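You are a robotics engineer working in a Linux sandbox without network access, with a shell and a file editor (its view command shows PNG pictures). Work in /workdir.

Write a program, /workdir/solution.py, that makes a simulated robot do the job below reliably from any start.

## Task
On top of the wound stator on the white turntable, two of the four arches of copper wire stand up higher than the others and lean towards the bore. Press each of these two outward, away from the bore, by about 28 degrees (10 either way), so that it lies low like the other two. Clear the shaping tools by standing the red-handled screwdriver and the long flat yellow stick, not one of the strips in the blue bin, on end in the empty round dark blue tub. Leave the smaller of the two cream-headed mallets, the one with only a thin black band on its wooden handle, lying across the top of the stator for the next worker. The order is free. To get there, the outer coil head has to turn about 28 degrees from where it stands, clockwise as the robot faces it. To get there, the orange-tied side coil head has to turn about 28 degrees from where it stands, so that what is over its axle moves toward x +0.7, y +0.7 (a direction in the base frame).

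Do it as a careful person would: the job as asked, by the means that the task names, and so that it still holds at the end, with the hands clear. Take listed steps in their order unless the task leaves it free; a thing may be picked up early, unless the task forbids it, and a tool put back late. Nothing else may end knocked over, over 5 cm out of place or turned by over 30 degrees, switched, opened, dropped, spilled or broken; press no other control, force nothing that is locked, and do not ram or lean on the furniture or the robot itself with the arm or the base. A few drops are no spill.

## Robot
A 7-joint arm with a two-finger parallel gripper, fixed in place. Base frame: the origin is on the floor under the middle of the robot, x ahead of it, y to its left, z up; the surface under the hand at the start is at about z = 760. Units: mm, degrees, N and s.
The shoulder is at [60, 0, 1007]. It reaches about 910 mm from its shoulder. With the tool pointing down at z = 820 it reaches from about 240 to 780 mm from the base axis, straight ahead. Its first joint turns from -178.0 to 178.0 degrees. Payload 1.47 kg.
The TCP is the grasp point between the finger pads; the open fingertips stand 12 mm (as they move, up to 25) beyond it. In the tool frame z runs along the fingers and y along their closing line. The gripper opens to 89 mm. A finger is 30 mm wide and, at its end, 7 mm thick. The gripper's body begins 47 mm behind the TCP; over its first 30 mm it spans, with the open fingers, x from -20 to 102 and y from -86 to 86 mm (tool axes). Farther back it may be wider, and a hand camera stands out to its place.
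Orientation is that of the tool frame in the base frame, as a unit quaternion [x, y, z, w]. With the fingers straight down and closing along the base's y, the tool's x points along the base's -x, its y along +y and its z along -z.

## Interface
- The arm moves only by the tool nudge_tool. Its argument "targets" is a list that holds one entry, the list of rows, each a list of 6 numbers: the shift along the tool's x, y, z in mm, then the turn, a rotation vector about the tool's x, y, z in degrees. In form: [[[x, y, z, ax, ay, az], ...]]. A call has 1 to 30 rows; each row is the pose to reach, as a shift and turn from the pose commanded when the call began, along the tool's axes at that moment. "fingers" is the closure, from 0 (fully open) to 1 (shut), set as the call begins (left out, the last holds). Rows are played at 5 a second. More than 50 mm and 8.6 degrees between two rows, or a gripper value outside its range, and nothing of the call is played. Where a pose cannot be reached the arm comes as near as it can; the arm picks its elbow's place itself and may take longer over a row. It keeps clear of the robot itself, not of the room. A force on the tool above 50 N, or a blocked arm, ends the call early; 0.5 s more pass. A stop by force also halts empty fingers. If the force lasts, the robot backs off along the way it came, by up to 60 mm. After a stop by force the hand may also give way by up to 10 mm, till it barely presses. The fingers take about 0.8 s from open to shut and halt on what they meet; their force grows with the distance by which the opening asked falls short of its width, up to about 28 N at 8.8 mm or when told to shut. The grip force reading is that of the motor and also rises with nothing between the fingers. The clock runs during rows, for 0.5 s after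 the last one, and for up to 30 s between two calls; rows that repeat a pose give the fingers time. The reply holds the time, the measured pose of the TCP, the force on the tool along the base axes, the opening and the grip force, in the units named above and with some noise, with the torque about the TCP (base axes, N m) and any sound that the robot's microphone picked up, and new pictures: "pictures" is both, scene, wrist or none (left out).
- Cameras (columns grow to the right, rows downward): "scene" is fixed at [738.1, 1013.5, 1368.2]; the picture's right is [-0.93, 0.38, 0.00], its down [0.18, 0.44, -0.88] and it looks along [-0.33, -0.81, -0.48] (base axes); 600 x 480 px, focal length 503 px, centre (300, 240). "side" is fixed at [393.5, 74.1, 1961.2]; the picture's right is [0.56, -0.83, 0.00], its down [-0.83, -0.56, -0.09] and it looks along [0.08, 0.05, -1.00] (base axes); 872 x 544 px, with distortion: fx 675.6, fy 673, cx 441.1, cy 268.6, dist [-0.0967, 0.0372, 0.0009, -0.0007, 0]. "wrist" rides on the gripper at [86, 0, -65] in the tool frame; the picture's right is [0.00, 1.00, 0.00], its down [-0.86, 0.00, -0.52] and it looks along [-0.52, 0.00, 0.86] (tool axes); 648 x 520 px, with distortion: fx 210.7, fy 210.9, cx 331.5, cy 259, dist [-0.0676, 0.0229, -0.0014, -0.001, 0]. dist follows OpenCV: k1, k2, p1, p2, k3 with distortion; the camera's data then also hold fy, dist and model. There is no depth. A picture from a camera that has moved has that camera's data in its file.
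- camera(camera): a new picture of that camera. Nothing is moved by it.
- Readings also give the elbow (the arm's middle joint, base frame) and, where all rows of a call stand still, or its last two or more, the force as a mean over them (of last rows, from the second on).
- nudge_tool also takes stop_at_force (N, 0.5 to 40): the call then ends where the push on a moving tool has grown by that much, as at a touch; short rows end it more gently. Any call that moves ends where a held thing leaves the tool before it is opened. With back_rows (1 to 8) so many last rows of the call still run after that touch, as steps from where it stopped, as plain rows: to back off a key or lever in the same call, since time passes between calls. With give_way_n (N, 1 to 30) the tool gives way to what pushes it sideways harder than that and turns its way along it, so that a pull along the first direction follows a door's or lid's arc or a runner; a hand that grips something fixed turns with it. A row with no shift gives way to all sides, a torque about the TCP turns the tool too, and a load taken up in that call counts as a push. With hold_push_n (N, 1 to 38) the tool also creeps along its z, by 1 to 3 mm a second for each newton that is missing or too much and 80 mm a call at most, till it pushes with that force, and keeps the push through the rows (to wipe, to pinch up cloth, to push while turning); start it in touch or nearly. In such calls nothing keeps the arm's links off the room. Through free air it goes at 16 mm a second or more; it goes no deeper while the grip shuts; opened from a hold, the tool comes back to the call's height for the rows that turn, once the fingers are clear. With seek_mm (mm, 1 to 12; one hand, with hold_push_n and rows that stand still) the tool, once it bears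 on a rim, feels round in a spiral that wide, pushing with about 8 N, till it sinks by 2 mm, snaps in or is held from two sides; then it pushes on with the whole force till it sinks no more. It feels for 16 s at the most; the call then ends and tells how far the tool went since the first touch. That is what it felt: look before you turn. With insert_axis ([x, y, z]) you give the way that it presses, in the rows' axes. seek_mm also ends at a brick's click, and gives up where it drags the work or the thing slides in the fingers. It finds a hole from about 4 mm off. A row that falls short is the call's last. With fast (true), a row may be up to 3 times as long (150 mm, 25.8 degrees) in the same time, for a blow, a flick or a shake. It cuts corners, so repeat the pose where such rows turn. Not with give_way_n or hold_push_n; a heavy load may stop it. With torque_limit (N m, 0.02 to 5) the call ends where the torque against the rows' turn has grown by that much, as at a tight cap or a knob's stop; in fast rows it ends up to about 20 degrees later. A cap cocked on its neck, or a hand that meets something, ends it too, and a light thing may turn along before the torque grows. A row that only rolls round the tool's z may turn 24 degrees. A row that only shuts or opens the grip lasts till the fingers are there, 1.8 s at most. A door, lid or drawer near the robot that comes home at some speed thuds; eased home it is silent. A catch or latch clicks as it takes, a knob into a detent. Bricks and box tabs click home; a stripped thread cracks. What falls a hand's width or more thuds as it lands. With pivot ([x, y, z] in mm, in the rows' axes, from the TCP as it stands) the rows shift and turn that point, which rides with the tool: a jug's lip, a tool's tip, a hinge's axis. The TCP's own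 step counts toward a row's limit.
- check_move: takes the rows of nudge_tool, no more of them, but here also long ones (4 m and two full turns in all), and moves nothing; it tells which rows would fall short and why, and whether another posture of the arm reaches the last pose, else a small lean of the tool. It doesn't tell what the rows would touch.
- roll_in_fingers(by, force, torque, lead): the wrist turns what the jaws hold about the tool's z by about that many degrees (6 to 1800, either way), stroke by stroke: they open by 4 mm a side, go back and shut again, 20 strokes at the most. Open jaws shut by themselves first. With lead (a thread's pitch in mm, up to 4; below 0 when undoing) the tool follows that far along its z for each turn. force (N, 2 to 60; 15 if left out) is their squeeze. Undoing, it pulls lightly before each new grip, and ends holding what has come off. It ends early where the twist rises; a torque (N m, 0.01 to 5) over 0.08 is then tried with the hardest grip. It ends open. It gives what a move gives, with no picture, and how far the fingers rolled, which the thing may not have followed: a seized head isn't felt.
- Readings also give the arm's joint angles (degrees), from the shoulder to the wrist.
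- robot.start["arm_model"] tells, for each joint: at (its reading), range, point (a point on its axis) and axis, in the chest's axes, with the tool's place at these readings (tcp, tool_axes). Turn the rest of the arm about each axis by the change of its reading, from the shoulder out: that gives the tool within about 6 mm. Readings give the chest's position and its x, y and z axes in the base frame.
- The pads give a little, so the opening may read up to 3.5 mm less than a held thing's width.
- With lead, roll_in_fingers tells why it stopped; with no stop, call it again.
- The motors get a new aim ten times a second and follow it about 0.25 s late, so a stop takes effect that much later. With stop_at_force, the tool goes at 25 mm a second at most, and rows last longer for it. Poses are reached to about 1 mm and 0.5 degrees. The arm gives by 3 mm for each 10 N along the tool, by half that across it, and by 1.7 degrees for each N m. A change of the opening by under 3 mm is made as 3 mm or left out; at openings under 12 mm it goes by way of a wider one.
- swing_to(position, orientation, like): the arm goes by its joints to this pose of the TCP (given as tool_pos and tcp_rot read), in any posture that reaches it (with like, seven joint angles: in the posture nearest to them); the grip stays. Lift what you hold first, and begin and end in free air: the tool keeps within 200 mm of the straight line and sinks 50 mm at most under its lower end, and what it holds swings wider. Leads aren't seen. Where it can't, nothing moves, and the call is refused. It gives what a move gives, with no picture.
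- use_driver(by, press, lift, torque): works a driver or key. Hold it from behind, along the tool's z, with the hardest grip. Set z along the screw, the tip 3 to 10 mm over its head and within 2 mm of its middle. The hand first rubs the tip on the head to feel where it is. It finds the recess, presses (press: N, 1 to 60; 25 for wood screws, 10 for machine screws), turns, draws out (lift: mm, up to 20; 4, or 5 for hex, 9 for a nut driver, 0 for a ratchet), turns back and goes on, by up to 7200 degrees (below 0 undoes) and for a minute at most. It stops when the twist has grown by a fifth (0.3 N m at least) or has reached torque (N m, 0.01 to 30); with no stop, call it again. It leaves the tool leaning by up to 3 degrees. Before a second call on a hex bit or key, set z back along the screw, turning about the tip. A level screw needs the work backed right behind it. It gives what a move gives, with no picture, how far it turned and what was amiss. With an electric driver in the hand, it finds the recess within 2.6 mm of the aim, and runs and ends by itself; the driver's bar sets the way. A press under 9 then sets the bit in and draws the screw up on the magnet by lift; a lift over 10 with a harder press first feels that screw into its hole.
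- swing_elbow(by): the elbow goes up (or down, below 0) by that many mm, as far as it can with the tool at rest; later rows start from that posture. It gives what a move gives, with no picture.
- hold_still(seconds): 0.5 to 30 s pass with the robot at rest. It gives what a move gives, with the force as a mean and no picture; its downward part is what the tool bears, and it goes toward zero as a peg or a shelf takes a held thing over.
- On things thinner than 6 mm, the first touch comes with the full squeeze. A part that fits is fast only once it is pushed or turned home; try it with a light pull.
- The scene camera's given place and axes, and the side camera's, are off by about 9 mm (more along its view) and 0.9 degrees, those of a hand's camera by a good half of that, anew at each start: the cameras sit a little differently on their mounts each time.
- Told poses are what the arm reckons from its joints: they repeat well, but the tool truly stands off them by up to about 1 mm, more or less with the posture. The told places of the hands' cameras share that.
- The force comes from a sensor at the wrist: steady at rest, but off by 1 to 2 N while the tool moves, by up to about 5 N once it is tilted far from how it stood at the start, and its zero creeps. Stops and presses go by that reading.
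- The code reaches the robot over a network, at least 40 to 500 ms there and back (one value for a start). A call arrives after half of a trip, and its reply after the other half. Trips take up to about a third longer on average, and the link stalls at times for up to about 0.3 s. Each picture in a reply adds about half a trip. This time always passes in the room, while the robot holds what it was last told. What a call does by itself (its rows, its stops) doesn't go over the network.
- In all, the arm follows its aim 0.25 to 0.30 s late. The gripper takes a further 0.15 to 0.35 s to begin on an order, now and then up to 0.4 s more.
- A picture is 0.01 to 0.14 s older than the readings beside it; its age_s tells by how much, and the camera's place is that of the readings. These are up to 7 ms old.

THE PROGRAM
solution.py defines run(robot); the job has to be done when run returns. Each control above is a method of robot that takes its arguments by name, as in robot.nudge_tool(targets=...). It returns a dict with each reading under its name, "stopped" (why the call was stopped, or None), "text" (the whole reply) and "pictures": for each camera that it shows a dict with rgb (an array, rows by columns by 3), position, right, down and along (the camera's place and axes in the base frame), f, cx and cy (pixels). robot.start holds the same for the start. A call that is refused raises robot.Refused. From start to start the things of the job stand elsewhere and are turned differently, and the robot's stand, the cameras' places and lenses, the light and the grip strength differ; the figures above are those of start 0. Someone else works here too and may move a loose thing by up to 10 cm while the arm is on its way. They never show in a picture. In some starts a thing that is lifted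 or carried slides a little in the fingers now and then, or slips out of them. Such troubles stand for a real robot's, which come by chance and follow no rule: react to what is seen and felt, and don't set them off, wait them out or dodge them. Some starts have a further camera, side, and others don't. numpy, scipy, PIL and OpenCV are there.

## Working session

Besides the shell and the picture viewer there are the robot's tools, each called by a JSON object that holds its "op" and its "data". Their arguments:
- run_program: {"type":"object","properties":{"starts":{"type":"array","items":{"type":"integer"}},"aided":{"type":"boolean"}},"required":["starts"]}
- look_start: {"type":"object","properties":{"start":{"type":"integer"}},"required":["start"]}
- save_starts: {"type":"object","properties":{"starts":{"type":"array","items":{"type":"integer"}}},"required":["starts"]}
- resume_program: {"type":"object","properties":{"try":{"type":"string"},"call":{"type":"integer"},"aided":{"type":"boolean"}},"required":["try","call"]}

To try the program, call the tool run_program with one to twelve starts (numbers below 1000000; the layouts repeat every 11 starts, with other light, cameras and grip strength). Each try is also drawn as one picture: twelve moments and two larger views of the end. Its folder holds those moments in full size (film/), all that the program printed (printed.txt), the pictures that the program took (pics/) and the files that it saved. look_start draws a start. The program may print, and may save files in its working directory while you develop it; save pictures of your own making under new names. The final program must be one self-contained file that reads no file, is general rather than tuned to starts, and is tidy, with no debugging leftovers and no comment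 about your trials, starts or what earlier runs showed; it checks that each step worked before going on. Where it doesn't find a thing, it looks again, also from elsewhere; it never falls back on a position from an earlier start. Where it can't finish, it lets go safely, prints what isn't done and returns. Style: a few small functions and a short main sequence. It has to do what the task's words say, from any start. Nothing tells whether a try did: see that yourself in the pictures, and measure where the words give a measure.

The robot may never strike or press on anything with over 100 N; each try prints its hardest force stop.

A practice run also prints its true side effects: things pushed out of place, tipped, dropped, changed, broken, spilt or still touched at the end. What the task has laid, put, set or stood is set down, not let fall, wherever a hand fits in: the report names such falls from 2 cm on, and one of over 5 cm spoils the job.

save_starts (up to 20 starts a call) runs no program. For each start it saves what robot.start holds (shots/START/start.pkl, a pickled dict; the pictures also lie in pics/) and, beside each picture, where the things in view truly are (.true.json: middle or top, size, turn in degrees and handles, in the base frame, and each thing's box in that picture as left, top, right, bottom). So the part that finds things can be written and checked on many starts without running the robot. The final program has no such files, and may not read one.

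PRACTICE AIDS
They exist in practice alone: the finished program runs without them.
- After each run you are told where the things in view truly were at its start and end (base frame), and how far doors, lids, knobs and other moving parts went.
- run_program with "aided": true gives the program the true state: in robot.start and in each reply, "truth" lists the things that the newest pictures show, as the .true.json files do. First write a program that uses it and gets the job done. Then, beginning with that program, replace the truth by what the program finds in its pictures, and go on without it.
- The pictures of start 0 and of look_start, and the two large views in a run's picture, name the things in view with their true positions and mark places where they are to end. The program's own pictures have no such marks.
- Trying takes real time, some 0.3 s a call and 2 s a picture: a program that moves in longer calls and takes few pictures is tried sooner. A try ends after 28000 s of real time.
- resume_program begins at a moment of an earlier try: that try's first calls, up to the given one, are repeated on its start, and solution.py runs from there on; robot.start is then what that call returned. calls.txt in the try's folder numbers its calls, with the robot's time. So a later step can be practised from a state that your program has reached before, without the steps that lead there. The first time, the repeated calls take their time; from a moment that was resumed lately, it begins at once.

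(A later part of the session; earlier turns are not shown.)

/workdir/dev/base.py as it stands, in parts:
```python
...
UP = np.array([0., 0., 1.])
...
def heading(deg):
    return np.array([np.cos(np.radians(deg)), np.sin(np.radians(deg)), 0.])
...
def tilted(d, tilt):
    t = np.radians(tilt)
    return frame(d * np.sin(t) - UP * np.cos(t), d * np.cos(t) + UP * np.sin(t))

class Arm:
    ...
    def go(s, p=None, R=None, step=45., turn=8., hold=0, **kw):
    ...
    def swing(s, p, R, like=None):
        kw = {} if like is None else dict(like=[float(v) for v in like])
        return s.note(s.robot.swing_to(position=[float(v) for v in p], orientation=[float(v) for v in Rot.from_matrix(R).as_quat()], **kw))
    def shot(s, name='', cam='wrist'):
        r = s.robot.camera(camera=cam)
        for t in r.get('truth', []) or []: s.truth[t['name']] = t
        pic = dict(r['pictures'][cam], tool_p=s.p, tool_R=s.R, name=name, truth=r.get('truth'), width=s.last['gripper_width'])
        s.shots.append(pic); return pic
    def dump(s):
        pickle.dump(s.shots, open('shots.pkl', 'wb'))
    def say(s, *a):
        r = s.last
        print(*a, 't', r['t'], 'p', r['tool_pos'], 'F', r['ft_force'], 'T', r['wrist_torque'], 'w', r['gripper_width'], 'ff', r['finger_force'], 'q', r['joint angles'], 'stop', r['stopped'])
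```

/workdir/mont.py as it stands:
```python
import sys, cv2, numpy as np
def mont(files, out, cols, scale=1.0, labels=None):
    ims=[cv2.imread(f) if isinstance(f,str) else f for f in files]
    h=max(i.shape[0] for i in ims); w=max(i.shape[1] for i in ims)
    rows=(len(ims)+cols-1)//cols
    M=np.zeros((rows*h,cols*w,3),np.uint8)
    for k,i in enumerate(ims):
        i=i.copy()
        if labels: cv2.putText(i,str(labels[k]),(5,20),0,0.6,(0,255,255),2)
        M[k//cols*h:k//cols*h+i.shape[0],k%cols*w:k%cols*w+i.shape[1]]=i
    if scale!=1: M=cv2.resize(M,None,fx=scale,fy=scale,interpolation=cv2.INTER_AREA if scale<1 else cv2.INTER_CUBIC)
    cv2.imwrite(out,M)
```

View /workdir/v/a.png

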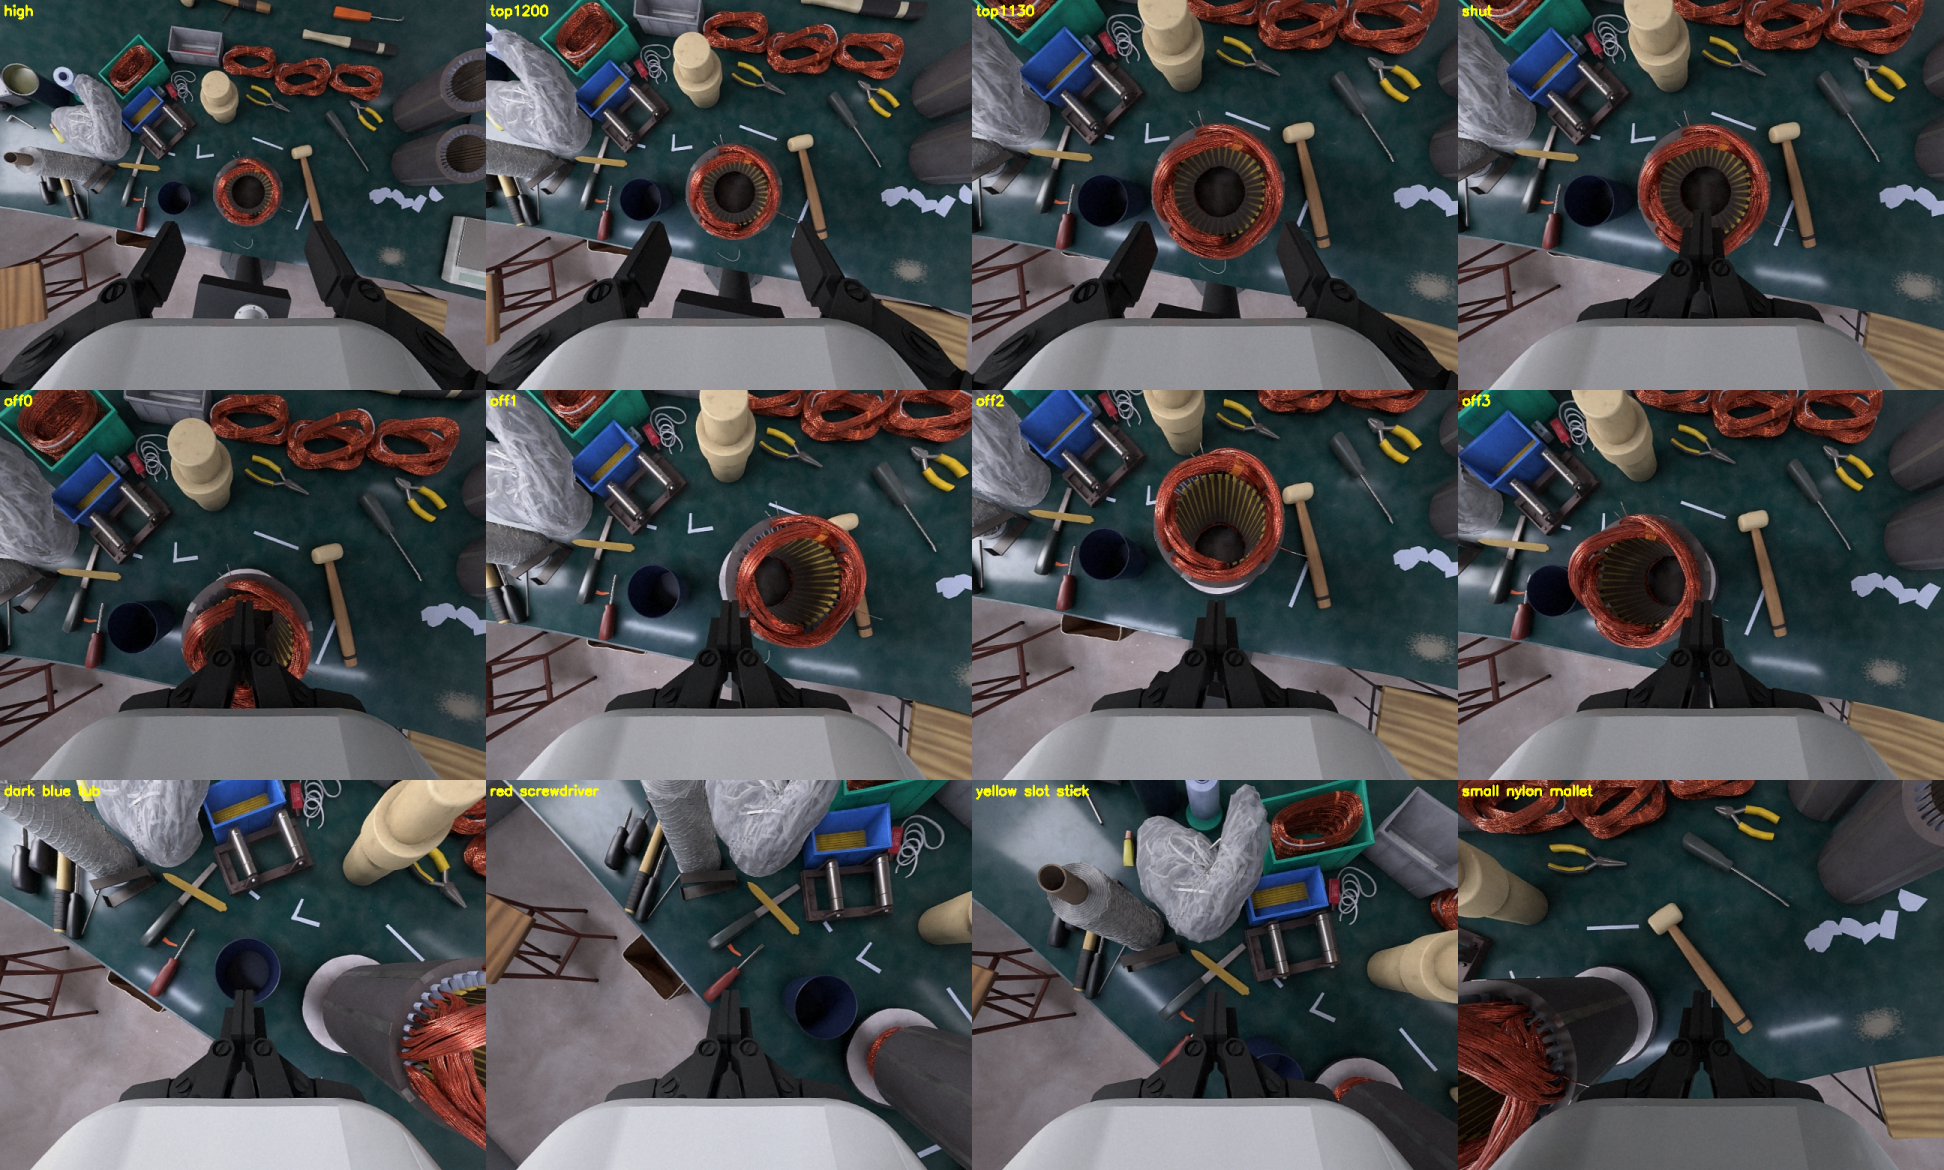

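View /workdir/v/b.png

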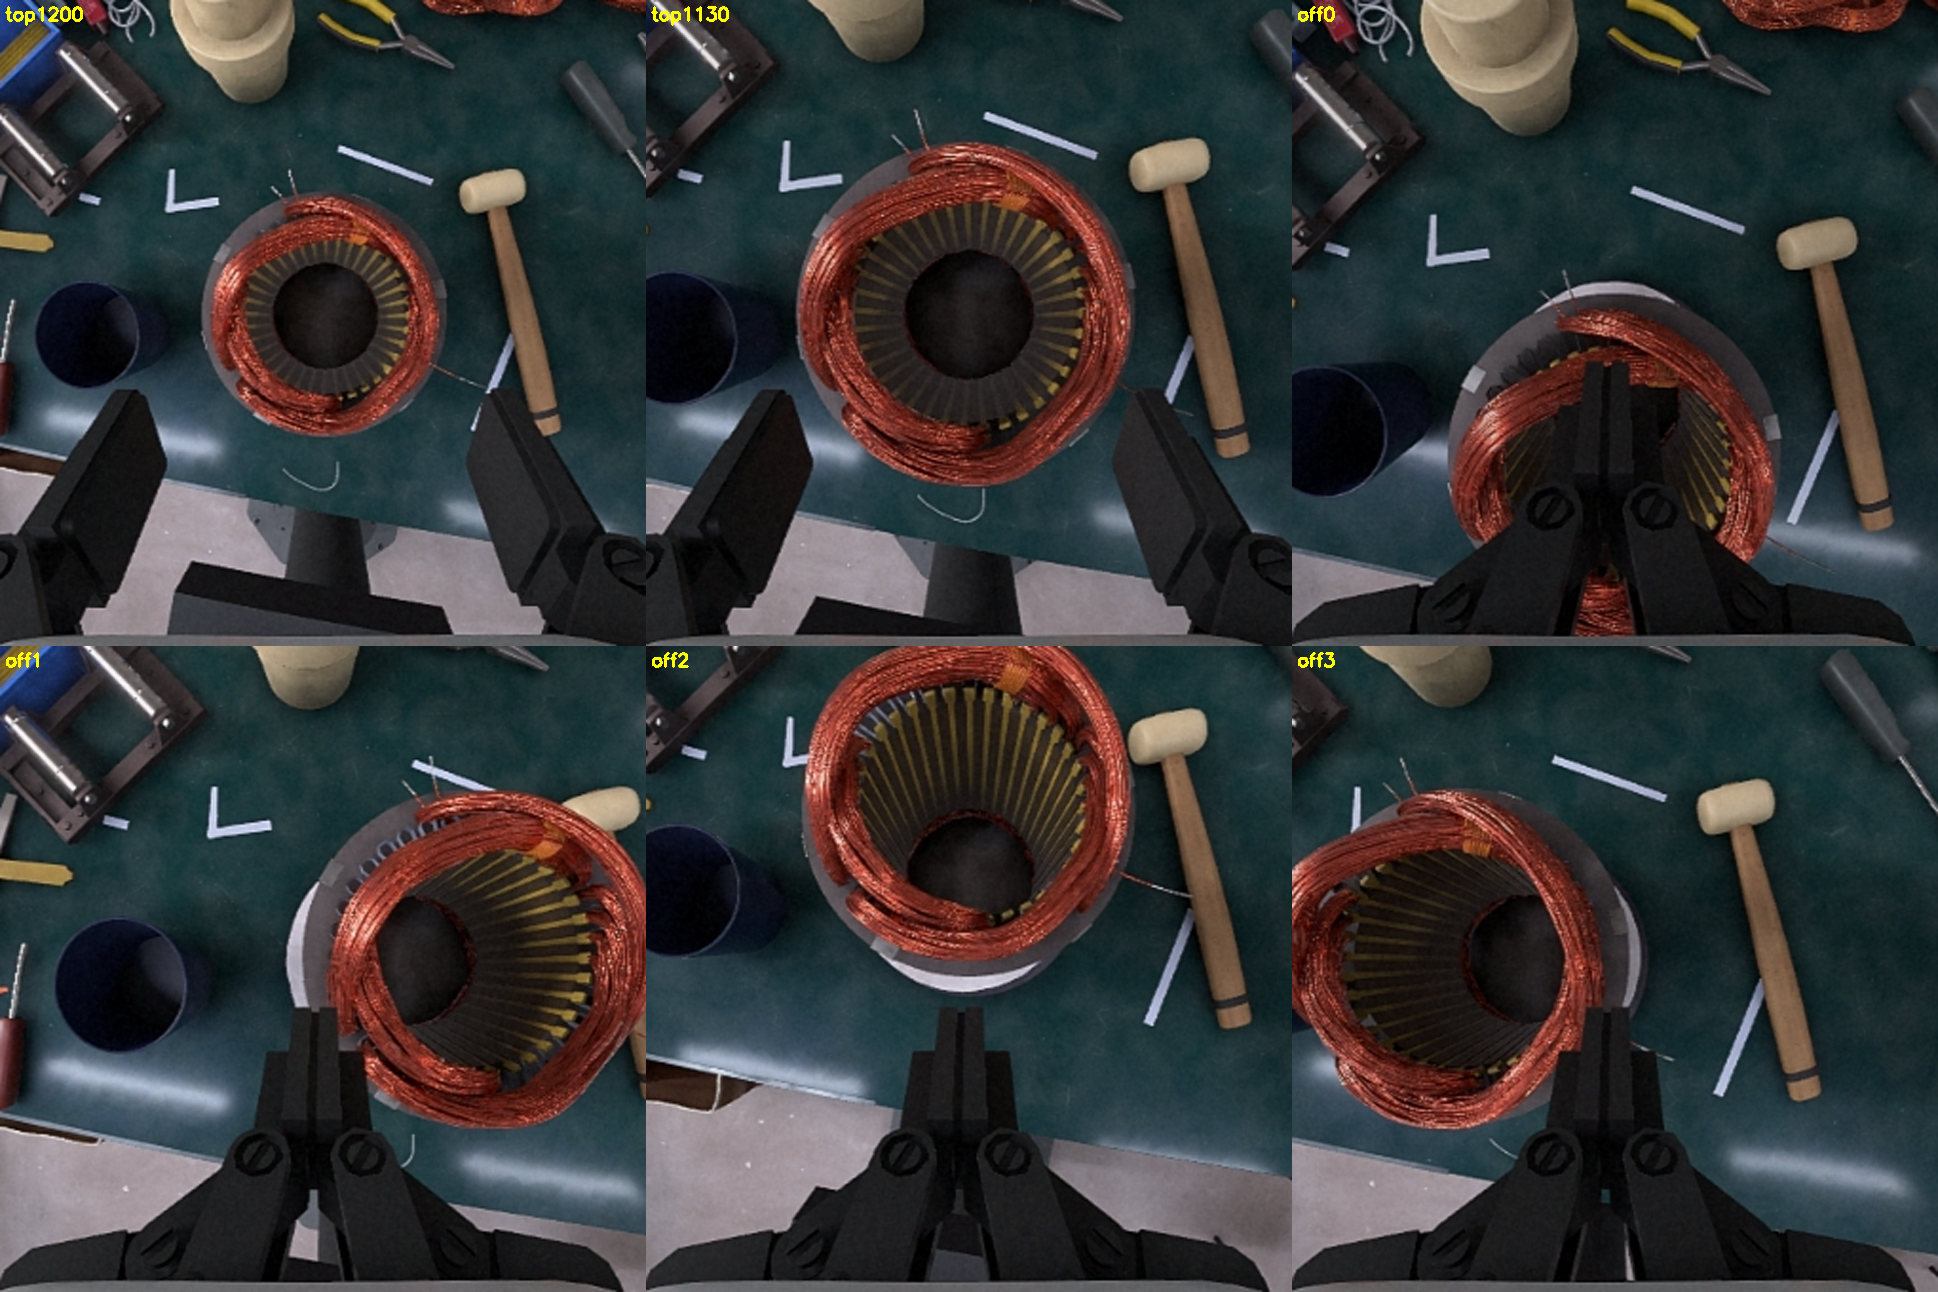

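```bash
cd /workdir; cat > dev/e2.py <<'E'
def view(c, dist, yaw, tilt):
    """camera at dist from c, looking at it"""
    d = heading(np.degrees(np.arctan2(c[1], c[0])) + yaw)
    R = tilted(d, tilt)
    along = R @ np.array([-0.518, 0, 0.855])
    return np.asarray(c, float) - dist * along - R @ np.array([86., 0, -65]), R
def run(robot):
    a = Arm(robot)
    T = a.truth
    a.shots.append(dict(robot.start['pictures']['wrist'], tool_p=a.p, tool_R=a.R, name='start', truth=robot.start['truth'], width=88.8))
    a.go(a.p * [1, 1, 0] + UP * 1250)
    first = True
    for b, yaw, tilt in ((-35, 25, 31), (0, 0, 40), (35, -25, 31)):
        p, R = view(heading(b) * (500 + (tilt - 31) * 8) + UP * 760, 560, yaw, tilt)
        if first: a.swing(p, R, like=[b, -20, 0, 110, 0, 60, 0]); first = False
        else: a.go(p, R)
        a.say('survey', np.round(a.p - p, 1)); a.shot('survey')
    S = (np.array(T['orange-tied side coil head']['pivot']) + np.array(T['untied side coil head']['pivot'])) / 2 + UP * 20
    for dist, yaw, tilt in ((230, -90, 11), (200, 0, 11), (200, 90, 11), (200, 0, 51), (190, 0, 31)):
        p, R = view(S, dist, yaw, tilt)
        a.go(p, R); a.say('stator', np.round(a.p - p, 1)); a.shot('stator')
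    for n in ('small nylon mallet', 'dark blue tub', 'red screwdriver', 'yellow slot stick'):
        c = np.array(T[n]['centre'])
        if n.startswith('dark') or n.startswith('small'): a.go(a.p * [1, 1, 0] + UP * 1110)
        a.go(*view(c, 440, 0, 31))
        p, R = view(c, 340, 0, 31)
        a.go(p, R); a.say(n, np.round(a.p - p, 1)); a.shot(n)
    a.go(a.p + UP * 80)
    a.dump()
E
cat dev/base.py dev/e2.py > solution.py
```

```text
(no output)
```

{"op": "run_program", "data": {"starts": [1,3,6], "aided": true}}

```text
start 1: the program ran to its end; ended at 45 s after 32 calls; force stops 0; side effects: none; picture: runs/003_start1/film.png
truly, at the start (base frame, mm): outer coil head middle [501.0, 118.0, 971.0], turned to -28.0 degrees (shut -30.0, open 14.0); orange-tied side coil head middle [494.0, 174.0, 973.0], turned to -28.0 degrees (shut -30.0, open 14.0); red screwdriver middle [311.0, 441.0, 769.0], turned -123.0 degrees; dark blue tub middle [453.0, 377.0, 803.0], turned -88.0 degrees; yellow slot stick middle [486.0, 538.0, 769.0], turned -85.0 degrees; small nylon mallet middle [521.0, -54.0, 774.0], turned -154.0 degrees; wound stator middle [468.0, 148.0, 872.0], turned -135.0 degrees; untied side coil head middle [438.0, 118.0, 964.0], turned to -0.0 degrees (shut -30.0, open 14.0); inner coil head middle [438.0, 182.0, 964.0], turned to -0.0 degrees (shut -30.0, open 36.0); insulation paper strip middle [432.0, -49.0, 760.0], its own corners [[376.0, -33.0, 760.0], [375.0, -42.0, 760.0], [488.0, -65.0, 760.0], [490.0, -56.0, 760.0]], 100% lying open; turntable middle [470.0, 150.0, 776.0], turned to 0.0 degrees (shut 0.0, open 360.0); turntable base middle [470.0, 150.0, 765.0], turned -90.0 degrees; thread offcut middle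 [290.0, 127.0, 761.0]
truly, at the end (base frame, mm): outer coil head middle [501.0, 118.0, 971.0], turned to -28.0 degrees (shut -30.0, open 14.0); orange-tied side coil head middle [494.0, 174.0, 973.0], turned to -28.0 degrees (shut -30.0, open 14.0); red screwdriver middle [311.0, 441.0, 769.0], turned -123.0 degrees; dark blue tub middle [453.0, 377.0, 803.0], turned -88.0 degrees; yellow slot stick middle [486.0, 538.0, 769.0], turned -85.0 degrees; small nylon mallet middle [521.0, -54.0, 774.0], turned -154.0 degrees; wound stator middle [468.0, 148.0, 872.0], turned -135.0 degrees; cradle roller middle [589.0, 487.0, 792.0], turned to -0.0 degrees (shut 0.0, open 360.0); tongs arm middle [421.0, 656.0, 800.0], turned to -0.0 degrees (shut 0.0, open 17.0); flat file middle [449.0, 551.0, 767.0], turned -7.0 degrees; lacing thread cone middle [443.0, 717.0, 847.0], turned -90.0 degrees; orange tie scrap middle [372.0, 528.0, 760.0], its own corners [[367.0, 543.0, 760.0], [367.0, 528.0, 760.0], [377.0, 512.0, 760.0], [376.0, 543.0, 760.0]], 100% lying open; paper offcut middle [550.0, 436.0, 760.0], its own corners [[547.0, 448.0, 760.0], [545.0, 425.0, 760.0], [553.0, 424.0, 760.0], [555.0, 447.0, 760.0]], 100% lying open; inner coil head middle [438.0, 182.0, 964.0], turned to -0.0 degrees (shut -30.0, open 36.0); stuffed plastic bag middle [588.0, 688.0, 804.0]; coil tongs middle [418.0, 658.0, 773.0], turned -29.0 degrees
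truly, parts that move: outer coil head turns from -30 (shut) to 14 (open) degrees: -28 at the start, -28 to -28 on the way, -28 at the end; orange-tied side coil head turns from -30 (shut) to 14 (open) degrees: -28 at the start, -28 to -28 on the way, -28 at the end; untied side coil head turns from -30 (shut) to 14 (open) degrees: -0 at the start, -0 to -0 on the way, -0 at the end; inner coil head turns from -30 (shut) to 36 (open) degrees: -0 at the start, -0 to -0 on the way, -0 at the end; turntable turns from 0 (shut) to 360 (open) degrees: 0 at the start, 0 to 0 on the way, 0 at the end; cradle roller turns from 0 (shut) to 360 (open) degrees: -0 at the start, -0 to -0 on the way, -0 at the end; tongs arm turns from 0 (shut) to 17 (open) degrees: -0 at the start, -0 to -0 on the way, -0 at the end
survey [ 0.2  0.4 -0.1] t 5.6 p [372.2, -279.8, 1219.7] F [-1.4, -0.2, 0.0] T [-0.01, -0.16, 0.04] w 88.7 ff 0.2 q [-10.5, -32.1, -27.5, 111.7, -0.4, 69.6, -27.9] stop None
survey [ 0.2 -1.4  0. ] t 8.6 p [462.5, -1.4, 1208.2] F [-1.6, 0.3, 0.3] T [-0.08, -0.13, -0.02] w 88.7 ff 0.0 q [-5.3, -41.6, 3.3, 130.0, 4.3, 51.5, -3.4] stop None
survey [0.2 0.4 0.4] t 10.8 p [372.2, 280.6, 1220.2] F [-0.6, 0.3, 0.5] T [-0.07, -0.02, -0.02] w 88.7 ff 0.0 q [-0.5, -35.6, 33.6, 111.4, 7.7, 70.0, 22.5] stop None
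stator [1.1 0.2 0.8] t 13.8 p [473.4, 143.1, 1102.4] F [-0.9, -0.5, -0.4] T [0.05, -0.12, 0.02] w 88.7 ff 0.1 q [-35.9, -13.3, 53.6, 103.3, -0.3, 84.3, 89.0] stop None
stator [-0.1 -0.1 -0.4] t 17.0 p [467.1, 149.0, 1073.0] F [-0.1, -0.2, 0.3] T [0.02, 0.0, 0.01] w 88.7 ff 0.0 q [-12.8, -20.5, 28.0, 120.4, 10.8, 67.1, -6.6] stop None
stator [0.2 1.1 0.2] t 21.0 p [471.1, 148.3, 1073.6] F [0.8, 0.1, 0.6] T [-0.03, 0.11, 0.03] w 88.7 ff 0.0 q [-0.5, -8.3, 13.4, 108.6, 13.0, 80.7, -97.0] stop None
stator [-0.4 -0.6 -0.4] t 24.7 p [401.7, 127.7, 1046.0] F [-0.4, 1.2, 1.5] T [-0.21, 0.15, -0.13] w 88.7 ff 0.0 q [-4.3, -62.9, 31.0, 167.1, 55.7, 26.7, -33.7] stop None
stator [-0.2  0.6 -0.2] t 26.1 p [432.1, 138.6, 1055.7] F [-0.5, 0.6, 0.7] T [-0.11, 0.01, -0.04] w 88.7 ff 0.1 q [-15.5, -45.8, 30.5, 146.7, 33.5, 46.4, -22.7] stop None
small nylon mallet [-0.2 -0.3 -1. ] t 30.6 p [482.0, -50.3, 1012.9] F [-1.2, 0.0, 0.3] T [-0.03, -0.11, 0.02] w 88.7 ff 0.1 q [-23.9, -31.6, 16.7, 149.3, 18.0, 31.2, -14.2] stop None
dark blue tub [-0.1  0.1 -0.8] t 36.0 p [422.9, 352.2, 1042.1] F [0.7, 0.7, 1.3] T [-0.18, 0.16, -0.01] w 88.7 ff 0.1 q [-4.7, -22.1, 46.0, 131.6, 24.7, 34.7, -12.9] stop None
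red screwdriver [ 0.5  0.1 -1.2] t 39.1 p [289.0, 409.2, 1007.7] F [1.3, 0.7, 1.8] T [-0.22, 0.24, 0.07] w 88.7 ff 0.0 q [11.3, -30.3, 48.2, 141.1, 36.5, 32.6, -19.5] stop None
yellow slot stick [ 1.7 -0.5  0.6] t 43.9 p [461.6, 508.6, 1009.5] F [1.1, 0.8, 1.7] T [-0.22, 0.23, 0.03] w 88.7 ff 0.0 q [2.1, 22.4, 56.2, 104.0, -36.3, 35.5, 27.9] stop None

start 3: the program ran to its end; ended at 44 s after 32 calls; force stops 0; side effects: none; picture: runs/003_start3/film.png
truly, at the start (base frame, mm): outer coil head middle [509.0, -271.0, 971.0], turned to -28.0 degrees (shut -30.0, open 14.0); orange-tied side coil head middle [543.0, -226.0, 973.0], turned to -28.0 degrees (shut -30.0, open 14.0); red screwdriver middle [576.0, 37.0, 769.0], turned -119.0 degrees; dark blue tub middle [629.0, -49.0, 803.0], turned -135.0 degrees; yellow slot stick middle [794.0, 37.0, 769.0], turned -130.0 degrees; small nylon mallet middle [401.0, -407.0, 774.0], turned 161.0 degrees; wound stator middle [506.0, -226.0, 872.0], turned -180.0 degrees; inner coil head middle [509.0, -181.0, 964.0], turned to -0.0 degrees (shut -30.0, open 36.0); untied side coil head middle [464.0, -226.0, 964.0], turned to -0.0 degrees (shut -30.0, open 14.0); thread offcut middle [365.0, -115.0, 761.0]
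truly, at the end (base frame, mm): outer coil head middle [509.0, -271.0, 971.0], turned to -28.0 degrees (shut -30.0, open 14.0); orange-tied side coil head middle [543.0, -226.0, 973.0], turned to -28.0 degrees (shut -30.0, open 14.0); red screwdriver middle [576.0, 37.0, 769.0], turned -119.0 degrees; dark blue tub middle [629.0, -49.0, 803.0], turned -135.0 degrees; yellow slot stick middle [794.0, 37.0, 769.0], turned -130.0 degrees; small nylon mallet middle [401.0, -407.0, 774.0], turned 161.0 degrees; wound stator middle [506.0, -226.0, 872.0], turned -180.0 degrees; cradle roller middle [832.0, -72.0, 792.0], turned to -0.0 degrees (shut 0.0, open 360.0); tongs arm middle [832.0, 166.0, 800.0], turned to -0.0 degrees (shut 0.0, open 17.0); flat file middle [778.0, 73.0, 767.0], turned -52.0 degrees; lacing thread cone middle [891.0, 194.0, 847.0], turned -135.0 degrees; orange tie scrap middle [707.0, 110.0, 760.0], its own corners [[714.0, 125.0, 760.0], [704.0, 114.0, 760.0], [699.0, 95.0, 760.0], [720.0, 118.0, 760.0]], 100% lying open; paper offcut middle [768.0, -80.0, 760.0], its own corners [[774.0, -70.0, 760.0], [756.0, -85.0, 760.0], [761.0, -91.0, 760.0], [780.0, -76.0, 760.0]], 100% lying open; inner coil head middle [509.0, -181.0, 964.0], turned to -0.0 degrees (shut -30.0, open 36.0); coil tongs middle [831.0, 170.0, 773.0], turned -74.0 degrees; stuffed plastic bag middle [973.0, 71.0, 804.0]
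truly, parts that move: outer coil head turns from -30 (shut) to 14 (open) degrees: -28 at the start, -28 to -28 on the way, -28 at the end; orange-tied side coil head turns from -30 (shut) to 14 (open) degrees: -28 at the start, -28 to -28 on the way, -28 at the end; inner coil head turns from -30 (shut) to 36 (open) degrees: -0 at the start, -0 to -0 on the way, -0 at the end; untied side coil head turns from -30 (shut) to 14 (open) degrees: -0 at the start, -0 to -0 on the way, -0 at the end; turntable turns from 0 (shut) to 360 (open) degrees: 0 at the start, 0 to 0 on the way, 0 at the end; cradle roller turns from 0 (shut) to 360 (open) degrees: -0 at the start, -0 to -0 on the way, -0 at the end; tongs arm turns from 0 (shut) to 17 (open) degrees: -0 at the start, -0 to -0 on the way, -0 at the end
survey [-0.3 -0.7  0.3] t 4.5 p [371.7, -280.9, 1220.1] F [0.6, -0.5, -0.1] T [0.06, 0.08, 0.03] w 88.8 ff 0.0 q [-9.4, -32.6, -28.3, 111.9, -1.1, 69.2, -27.3] stop None
survey [-0.4  1.3 -0.9] t 6.7 p [461.9, 1.3, 1207.3] F [0.8, -0.5, -0.5] T [0.06, 0.05, 0.04] w 88.8 ff 0.2 q [-4.4, -41.4, 3.1, 129.7, 3.5, 52.1, -2.6] stop None
survey [-0.6 -1.4  1.4] t 9.8 p [371.4, 278.8, 1221.2] F [0.5, -0.2, -0.1] T [0.03, 0.06, 0.01] w 88.8 ff 0.0 q [0.7, -35.7, 32.6, 111.9, 7.3, 69.8, 22.4] stop None
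stator [2.6 2.2 1.1] t 14.6 p [508.6, -230.6, 1102.7] F [0.2, -0.2, -0.1] T [0.03, 0.03, -0.01] w 88.8 ff 0.1 q [-43.4, 6.0, 23.1, 88.6, -13.3, 86.6, 94.0] stop None
stator [-0.9 -1.9 -0.7] t 18.8 p [505.4, -226.7, 1072.7] F [0.3, -0.3, 0.1] T [0.05, 0.05, 0.01] w 88.8 ff 0.0 q [-43.5, -5.3, 15.6, 108.4, 2.1, 65.6, -4.4] stop None
stator [0.2 1.  0.1] t 22.1 p [508.0, -227.7, 1073.5] F [-0.4, 0.4, 0.1] T [-0.06, -0.06, -0.01] w 88.8 ff 0.0 q [-41.9, 5.8, 10.4, 93.0, 10.1, 83.0, -99.1] stop None
stator [ 0.1 -0.7 -0.3] t 25.6 p [443.9, -197.8, 1046.1] F [1.2, -1.3, -0.5] T [0.09, 0.07, 0.06] w 88.8 ff 0.0 q [-49.4, -39.2, 27.1, 155.9, 61.1, 15.2, -49.3] stop None
stator [0.3 0.3 0.2] t 27.0 p [473.2, -209.7, 1056.1] F [0.9, -0.9, -0.2] T [0.1, 0.1, 0.03] w 88.8 ff 0.0 q [-68.8, -30.8, 36.3, 136.7, 34.1, 41.2, -28.3] stop None
small nylon mallet [-0.4  0.7 -1. ] t 31.4 p [373.2, -378.5, 1012.9] F [1.0, -1.1, -0.1] T [0.14, 0.13, 0.0] w 88.8 ff 0.1 q [-83.6, -18.9, 31.6, 137.5, 25.7, 29.7, -24.6] stop None
dark blue tub [-0.9 -0.1 -0.5] t 36.5 p [589.2, -46.1, 1042.4] F [0.6, -0.4, -0.5] T [0.06, 0.06, 0.02] w 88.8 ff 0.1 q [-67.6, -19.9, 58.1, 126.3, 31.2, 36.3, -22.5] stop None
red screwdriver [ 0.3  0.2 -0.6] t 39.3 p [537.4, 34.7, 1008.3] F [0.6, -0.3, -0.1] T [0.05, 0.07, 0.02] w 88.8 ff 0.0 q [-51.9, -30.3, 52.6, 138.4, 43.7, 35.7, -31.2] stop None
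yellow slot stick [-0.5 -0.6 -0.3] t 42.8 p [754.5, 34.6, 1008.6] F [0.4, -0.5, 0.0] T [0.06, 0.07, 0.03] w 88.8 ff 0.1 q [-133.4, -34.7, 123.8, 90.3, 43.3, 42.3, -25.0] stop None

start 6: the program ran to its end; ended at 45 s after 32 calls; force stops 0; side effects: none; picture: runs/003_start6/film.png
truly, at the start (base frame, mm): outer coil head middle [368.0, -483.0, 971.0], turned to -28.0 degrees (shut -30.0, open 14.0); orange-tied side coil head middle [402.0, -438.0, 973.0], turned to -28.0 degrees (shut -30.0, open 14.0); red screwdriver middle [468.0, -112.0, 769.0], turned 48.0 degrees; dark blue tub middle [487.0, -219.0, 803.0], turned 59.0 degrees; yellow slot stick middle [653.0, -175.0, 769.0], turned -130.0 degrees; small nylon mallet middle [259.0, -619.0, 774.0], turned 161.0 degrees; wound stator middle [365.0, -438.0, 872.0], turned -180.0 degrees; untied side coil head middle [322.0, -438.0, 964.0], turned to -0.0 degrees (shut -30.0, open 14.0); inner coil head middle [368.0, -394.0, 964.0], turned to -0.0 degrees (shut -30.0, open 36.0); thread offcut middle [224.0, -327.0, 761.0]; turntable middle [368.0, -438.0, 776.0], turned to 0.0 degrees (shut 0.0, open 360.0)
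truly, at the end (base frame, mm): outer coil head middle [368.0, -483.0, 971.0], turned to -28.0 degrees (shut -30.0, open 14.0); orange-tied side coil head middle [402.0, -438.0, 973.0], turned to -28.0 degrees (shut -30.0, open 14.0); red screwdriver middle [468.0, -112.0, 769.0], turned 48.0 degrees; dark blue tub middle [487.0, -219.0, 803.0], turned 59.0 degrees; yellow slot stick middle [653.0, -175.0, 769.0], turned -130.0 degrees; small nylon mallet middle [259.0, -619.0, 774.0], turned 161.0 degrees; wound stator middle [365.0, -438.0, 872.0], turned -180.0 degrees; tongs arm middle [691.0, -46.0, 800.0], turned to -0.0 degrees (shut 0.0, open 17.0); lacing thread cone middle [750.0, -18.0, 847.0], turned -135.0 degrees; flat file middle [636.0, -140.0, 767.0], turned -52.0 degrees; cradle roller middle [690.0, -285.0, 792.0], turned to -0.0 degrees (shut 0.0, open 360.0); orange tie scrap middle [565.0, -102.0, 760.0], its own corners [[573.0, -87.0, 760.0], [562.0, -98.0, 760.0], [558.0, -117.0, 760.0], [579.0, -94.0, 760.0]], 100% lying open; paper offcut middle [627.0, -293.0, 760.0], its own corners [[633.0, -282.0, 760.0], [615.0, -297.0, 760.0], [620.0, -303.0, 760.0], [638.0, -288.0, 760.0]], 100% lying open; coil tongs middle [690.0, -42.0, 773.0], turned -74.0 degrees; stuffed plastic bag middle [832.0, -141.0, 804.0]; inner coil head middle [368.0, -394.0, 964.0], turned to -0.0 degrees (shut -30.0, open 36.0)
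truly, parts that move: outer coil head turns from -30 (shut) to 14 (open) degrees: -28 at the start, -28 to -28 on the way, -28 at the end; orange-tied side coil head turns from -30 (shut) to 14 (open) degrees: -28 at the start, -28 to -28 on the way, -28 at the end; untied side coil head turns from -30 (shut) to 14 (open) degrees: -0 at the start, -0 to -0 on the way, -0 at the end; inner coil head turns from -30 (shut) to 36 (open) degrees: -0 at the start, -0 to -0 on the way, -0 at the end; turntable turns from 0 (shut) to 360 (open) degrees: 0 at the start, 0 to 0 on the way, 0 at the end; cradle roller turns from 0 (shut) to 360 (open) degrees: -0 at the start, -0 to -0 on the way, -0 at the end; tongs arm turns from 0 (shut) to 17 (open) degrees: -0 at the start, -0 to -0 on the way, -0 at the end
survey [-0.1  0.2  0.1] t 4.9 p [371.9, -280.0, 1219.9] F [-0.9, -2.3, -0.1] T [0.29, -0.13, 0.2] w 88.8 ff 0.0 q [-9.1, -32.6, -28.3, 111.9, -1.2, 69.4, -27.4] stop None
survey [1.6 0.  0.2] t 7.1 p [463.9, 0.0, 1208.4] F [-1.4, -2.6, -0.1] T [0.31, -0.18, 0.25] w 88.8 ff 0.1 q [-4.5, -41.0, 2.9, 129.4, 3.5, 51.9, -2.2] stop None
survey [-0.9 -0.8 -1.6] t 9.4 p [371.1, 279.4, 1218.2] F [-0.7, -2.5, 0.3] T [0.31, -0.08, 0.18] w 88.8 ff 0.2 q [0.8, -35.8, 32.9, 112.2, 6.9, 69.6, 22.4] stop None
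stator [-0.4  0.5 -3.1] t 14.3 p [361.9, -442.3, 1098.5] F [0.7, 0.3, -0.3] T [-0.04, 0.1, -0.01] w 88.8 ff 0.1 q [-45.4, 11.9, -6.4, 81.4, -9.4, 86.7, 88.7] stop None
stator [ 0.7 -0.6  1. ] t 17.6 p [366.8, -436.3, 1074.4] F [0.1, -0.6, -0.1] T [0.09, 0.01, 0.01] w 88.8 ff 0.0 q [-49.2, 1.5, -6.1, 100.8, 1.0, 66.6, -5.5] stop None
stator [ 0.3  0.4 -0.1] t 20.8 p [366.0, -439.5, 1073.3] F [-0.2, -0.5, 0.3] T [0.08, -0.02, 0.01] w 88.8 ff 0.0 q [-55.0, 12.9, -6.0, 83.8, 12.3, 85.4, -102.4] stop None
stator [-0.8  0.3  0.2] t 24.4 p [321.3, -383.1, 1046.6] F [-1.0, -1.6, 0.1] T [0.16, -0.08, 0.19] w 88.8 ff 0.1 q [-61.4, -28.5, 10.7, 152.7, 44.5, 6.3, -41.5] stop None
stator [1.6 0.1 0.5] t 25.9 p [344.2, -407.6, 1056.4] F [-0.3, -1.3, -0.6] T [0.14, -0.07, 0.08] w 88.8 ff 0.0 q [-82.3, -19.3, 24.3, 131.9, 19.8, 36.1, -20.0] stop None
small nylon mallet [1.2 0.1 0.7] t 30.3 p [245.1, -582.9, 1014.6] F [0.5, -0.4, 0.1] T [0.05, 0.05, -0.03] w 88.8 ff 0.0 q [-89.8, 6.6, 17.4, 113.8, 1.8, 29.0, -7.2] stop None
dark blue tub [-0.2 -0.5 -0.3] t 37.3 p [451.2, -203.5, 1042.6] F [-0.6, -2.0, 0.2] T [0.27, -0.07, 0.16] w 88.8 ff 0.1 q [-67.1, -34.9, 34.5, 141.6, 36.1, 41.2, -30.1] stop None
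red screwdriver [ 0.5  1.2 -0.1] t 40.7 p [430.6, -101.7, 1008.8] F [-1.2, -2.3, -0.2] T [0.29, -0.18, 0.2] w 88.8 ff 0.0 q [-22.7, -40.4, 7.0, 156.5, 10.8, 33.2, -10.1] stop None
yellow slot stick [-0.5 -0.6  0.9] t 44.0 p [614.8, -165.5, 1009.8] F [-1.1, -2.2, 0.0] T [0.27, -0.14, 0.18] w 88.8 ff 0.0 q [-25.9, 0.6, 9.1, 121.8, 1.9, 26.4, -3.2] stop None
```

```bash
cd /workdir; cat > dev/cal0.py <<'E'
import sys, pickle, time, itertools, numpy as np, cv2
from scipy.spatial.transform import Rotation as Rot
from scipy.optimize import least_squares
def pose(pic, fix):
    R = np.column_stack([pic['right'], pic['down'], pic['along']])
    return pic['position'] + R @ fix[:3], R @ Rot.from_rotvec(fix[3:6], degrees=True).as_matrix()
def project(pic, fix, P):
    c, R = pose(pic, fix)
    q = (P - c) @ R
    z = np.maximum(q[..., 2], 1e-3)
    x, y = np.clip(q[..., 0] / z, -9, 9), np.clip(q[..., 1] / z, -9, 9)
    k1, k2, p1, p2, k3 = pic['dist']
    r2 = x * x + y * y
    s = 1 + r2 * (k1 + r2 * (k2 + r2 * k3))
    u = x * s + 2 * p1 * x * y + p2 * (r2 + 2 * x * x)
    v = y * s + p1 * (r2 + 2 * y * y) + 2 * p2 * x * y
    return np.stack([u * pic['f'] + pic['cx'], v * pic['fy'] + pic['cy']], -1)
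def grid(c, half, res, z):
    g = np.arange(-half, half, res)
    X, Y = np.meshgrid(c[0] + g, c[1] + g)
    return np.dstack([X, Y, np.full_like(X, z)])
def sample(pic, fix, P, img=None):
    uv = project(pic, fix, P).astype(np.float32)
    return cv2.remap(pic['rgb'] if img is None else img, uv[..., 0], uv[..., 1], cv2.INTER_CUBIC)
def rays(pic, uv):
    K = np.array([[pic['f'], 0, pic['cx']], [0, pic['fy'], pic['cy']], [0, 0, 1]])
    n = cv2.undistortPointsIter(uv.reshape(-1, 1, 2).astype(float), K, np.array(pic['dist']), None, None, (3, 30, 1e-6))[:, 0]
    r = np.column_stack([n, np.ones(len(n))])
    return r / np.linalg.norm(r, axis=1)[:, None]
def free_mask():
    m = np.full((520, 648), 255, np.uint8)
    cv2.fillPoly(m, [np.array([[0, 400], [150, 340], [200, 275], [275, 275], [275, 400], [390, 400], [390, 275], [465, 275], [515, 340], [648, 400], [648, 520], [0, 520]])], 0)
    return m
def features(pic, z=765):
    zero = np.zeros(6)
    c = pic['position']
    res = (c[2] - z) / 300
    P = grid(c, 450 * res, res, z)
    g = cv2.cvtColor(sample(pic, zero, P), cv2.COLOR_RGB2GRAY)
    g = (255 * (g / 255.) ** 0.6).astype(np.uint8)
    m = cv2.erode(sample(pic, zero, P, free_mask()), np.ones((9, 9)))
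    kp, des = cv2.SIFT_create(1500, contrastThreshold=0.02).detectAndCompute(g, m)
    xy = (np.array([k.pt for k in kp]) - 0.25) * res + P[0, 0, :2]
    W = np.column_stack([xy, np.full(len(xy), z)])
    R = np.column_stack([pic['right'], pic['down'], pic['along']])
    r = (W - c) @ R
    return r / np.linalg.norm(r, axis=1)[:, None], des, xy, np.array([k.angle for k in kp])
def meet(A, B, ra, rb, fix):
    (ca, Ra), (cb, Rb) = pose(A, fix), pose(B, fix)
    a, b, w = ra @ Ra.T, rb @ Rb.T, cb - ca
    n = np.cross(a, b); nn = (n * n).sum(1) + 1e-9
    s, t = (np.cross(w, b) * n).sum(1) / nn, (np.cross(w, a) * n).sum(1) / nn
    e = w / np.linalg.norm(w)
    err = (n @ e) / np.sqrt((np.cross(a, e) ** 2).sum(1) + (np.cross(b, e) ** 2).sum(1))
    return (ca + a * s[:, None] + cb + b * t[:, None]) / 2, err * 210
def calibrate(pics, verbose=False):
    F = [features(p) for p in pics]
    pairs = []
    for i, j in itertools.combinations(range(len(pics)), 2):
        if np.linalg.norm(pics[i]['position'] - pics[j]['position']) < 40: continue
        M = cv2.BFMatcher().knnMatch(F[i][1], F[j][1], k=2)
        M = np.array([(m.queryIdx, m.trainIdx) for m, n in M if m.distance < 0.75 * n.distance])
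        if len(M) == 0: continue
        ok = (np.linalg.norm(F[i][2][M[:, 0]] - F[j][2][M[:, 1]], axis=1) < 60) & (np.abs((F[i][3][M[:, 0]] - F[j][3][M[:, 1]] + 180) % 360 - 180) < 25)
        M = M[ok]
        if len(M): pairs.append((pics[i], pics[j], F[i][0][M[:, 0]], F[j][0][M[:, 1]]))
    def res(fix): return np.concatenate([meet(*p, fix)[1] for p in pairs] + [fix / [12, 12, 12, 1, 1, 1]])
    fix = np.zeros(6)
    for sc in (3, 0.5): s = least_squares(res, fix, loss='cauchy', f_scale=sc); fix = s.x
    e = res(fix)[:-6]
    Z = np.concatenate([meet(*p, fix)[0] for p in pairs])[np.abs(e) < 1, 2]
    z = 760
    for w in (15, 8, 4, 3, 3): z = np.median(Z[np.abs(Z - z) < w])
    sd = np.sqrt(np.diag(np.linalg.inv(s.jac.T @ s.jac))) * .5
    print('n', len(e), 'med', np.median(np.abs(e)).round(2), 'fix', fix.round(2), 'sd', sd.round(2), 'table', z.round(1))
    return fix
if __name__ == '__main__':
    for f in sys.argv[1:]:
        S = pickle.load(open(f + '/shots.pkl', 'rb'))
        print(f)
        for idx in ([0, 1, 2, 3], [1,2,3,4,5,6,7,8], [4, 5, 6, 7, 8], range(9), range(13)):
            t = time.time(); calibrate([S[i] for i in idx]); 
        print(time.time() - t)
E
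python3 dev/cal0.py runs/003_start{1,3,6}
```

```text
runs/003_start1
n 340 med 0.14 fix [ 1.14 -2.28  6.45  0.04 -0.8   0.05] sd [0.58 1.27 1.74 0.15 0.04 0.03] table 759.5
n 1517 med 0.19 fix [ 1.25 -2.94  5.88 -0.12 -0.85 -0.02] sd [0.31 0.3  0.54 0.03 0.03 0.02] table 765.2
n 585 med 0.18 fix [ 0.73 -2.77 11.04 -0.09 -0.76 -0.16] sd [0.5  0.41 2.43 0.05 0.05 0.05] table 768.7
n 1810 med 0.2 fix [ 0.86 -3.05  4.97 -0.12 -0.8  -0.  ] sd [0.25 0.28 0.42 0.03 0.02 0.02] table 761.9
n 2930 med 0.2 fix [ 0.54 -3.13  4.97 -0.13 -0.77  0.04] sd [0.2  0.21 0.31 0.02 0.02 0.01] table 765.2
8.496437072753906
runs/003_start3
n 186 med 0.21 fix [ 3.68 -2.14 10.47 -0.28 -0.38 -0.03] sd [1.38 1.36 2.38 0.14 0.12 0.08] table 769.8
n 1242 med 0.22 fix [ 2.030e+00 -2.410e+00  1.285e+01 -2.200e-01 -2.900e-01 -1.000e-02] sd [0.38 0.35 0.73 0.04 0.03 0.03] table 765.3
n 481 med 0.18 fix [ 1.26 -2.32 12.57 -0.19 -0.19 -0.07] sd [0.56 0.47 2.62 0.06 0.05 0.05] table 762.7
n 1306 med 0.22 fix [ 2.17 -2.52 12.82 -0.24 -0.29 -0.02] sd [0.37 0.33 0.65 0.04 0.03 0.03] table 765.1
n 2528 med 0.22 fix [ 2.51 -3.21 12.29 -0.32 -0.31 -0.03] sd [0.26 0.23 0.41 0.02 0.02 0.02] table 762.9
7.645267486572266
runs/003_start6
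n 229 med 0.18 fix [-4.08  3.98 -6.2   0.77  0.7   0.45] sd [0.86 2.32 2.28 0.19 0.06 0.05] table 767.0
n 1105 med 0.21 fix [-4.35  3.2  -6.01  0.74  0.73  0.46] sd [0.35 0.4  0.8  0.04 0.03 0.03] table 762.4
n 593 med 0.2 fix [-4.2   2.88 -4.24  0.72  0.72  0.43] sd [0.46 0.48 3.27 0.06 0.05 0.05] table 761.8
n 1306 med 0.22 fix [-4.18  3.14 -5.53  0.73  0.71  0.45] sd [0.3  0.35 0.69 0.04 0.03 0.02] table 762.3
n 2668 med 0.22 fix [-4.39  2.65 -5.68  0.68  0.73  0.45] sd [0.21 0.24 0.4  0.03 0.02 0.01] table 762.1
8.167178630828857
```

```bash
cd /workdir; cat > dev/st0.py <<'E'
import sys; sys.path.insert(0,'dev'); sys.path.insert(0,'.')
from cal0 import *
from mont import mont
def copper(img):
    f = img.astype(np.float32) + 3
    return np.clip((f[..., 0] / f.sum(-1) - 0.40) / 0.08, 0, 1)
def sweep(pics, fix, c, half, res, zs, win=3):
    best = []
    cols = []
    for z in zs:
        P = grid(c, half, res, z)
        I = np.array([sample(p, fix, P).astype(np.float32) for p in pics])
        L = np.log(I + 12)
        g = L.mean(-1)
        g = np.array([x - cv2.GaussianBlur(x, (0, 0), 4) for x in g])
        ch = L[..., 0] - L[..., 1]
        cost = np.abs(g - g.mean(0)).mean(0) + np.abs(ch - ch.mean(0)).mean(0)
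        best.append(cv2.GaussianBlur(cost, (0, 0), win)); cols.append(I.mean(0))
    best = np.array(best); k = best.argmin(0)
    col = np.take_along_axis(np.array(cols), k[None, ..., None], 0)[0]
    return zs[k], best.min(0), col
if __name__ == '__main__':
  ims = []
  for f in sys.argv[1:]:
    S = pickle.load(open(f + '/shots.pkl', 'rb'))
    fix = calibrate(S[:9])
    T = {t['name']: t for s in S for t in s['truth']}
    c = (np.array(T['orange-tied side coil head']['pivot']) + np.array(T['untied side coil head']['pivot'])) / 2
    H, cost, col = sweep(S[4:9], fix, c, 90, 0.75, np.arange(930, 1010, 1.))
    col = col.clip(0, 255).astype(np.uint8)
    h = cv2.applyColorMap(((H - 930) * 255 / 80).astype(np.uint8), cv2.COLORMAP_TURBO)
    hm = h * (copper(col) > .5)[..., None]
    ims += [cv2.resize(x, None, fx=2, fy=2, interpolation=cv2.INTER_NEAREST) for x in (col[..., ::-1], h, hm.astype(np.uint8))]
    np.savez(f + '/H.npz', H=H, col=col, cost=cost, c=c)
  mont(ims, 'v/a.png', 3)
E
python3 dev/st0.py runs/003_start{1,3,6}
```

```text
n 1810 med 0.2 fix [ 0.86 -3.05  4.97 -0.12 -0.8  -0.  ] sd [0.25 0.28 0.42 0.03 0.02 0.02] table 761.9
n 1306 med 0.22 fix [ 2.17 -2.52 12.82 -0.24 -0.29 -0.02] sd [0.37 0.33 0.65 0.04 0.03 0.03] table 765.1
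n 1306 med 0.22 fix [-4.18  3.14 -5.53  0.73  0.71  0.45] sd [0.3  0.35 0.69 0.04 0.03 0.02] table 762.3
```

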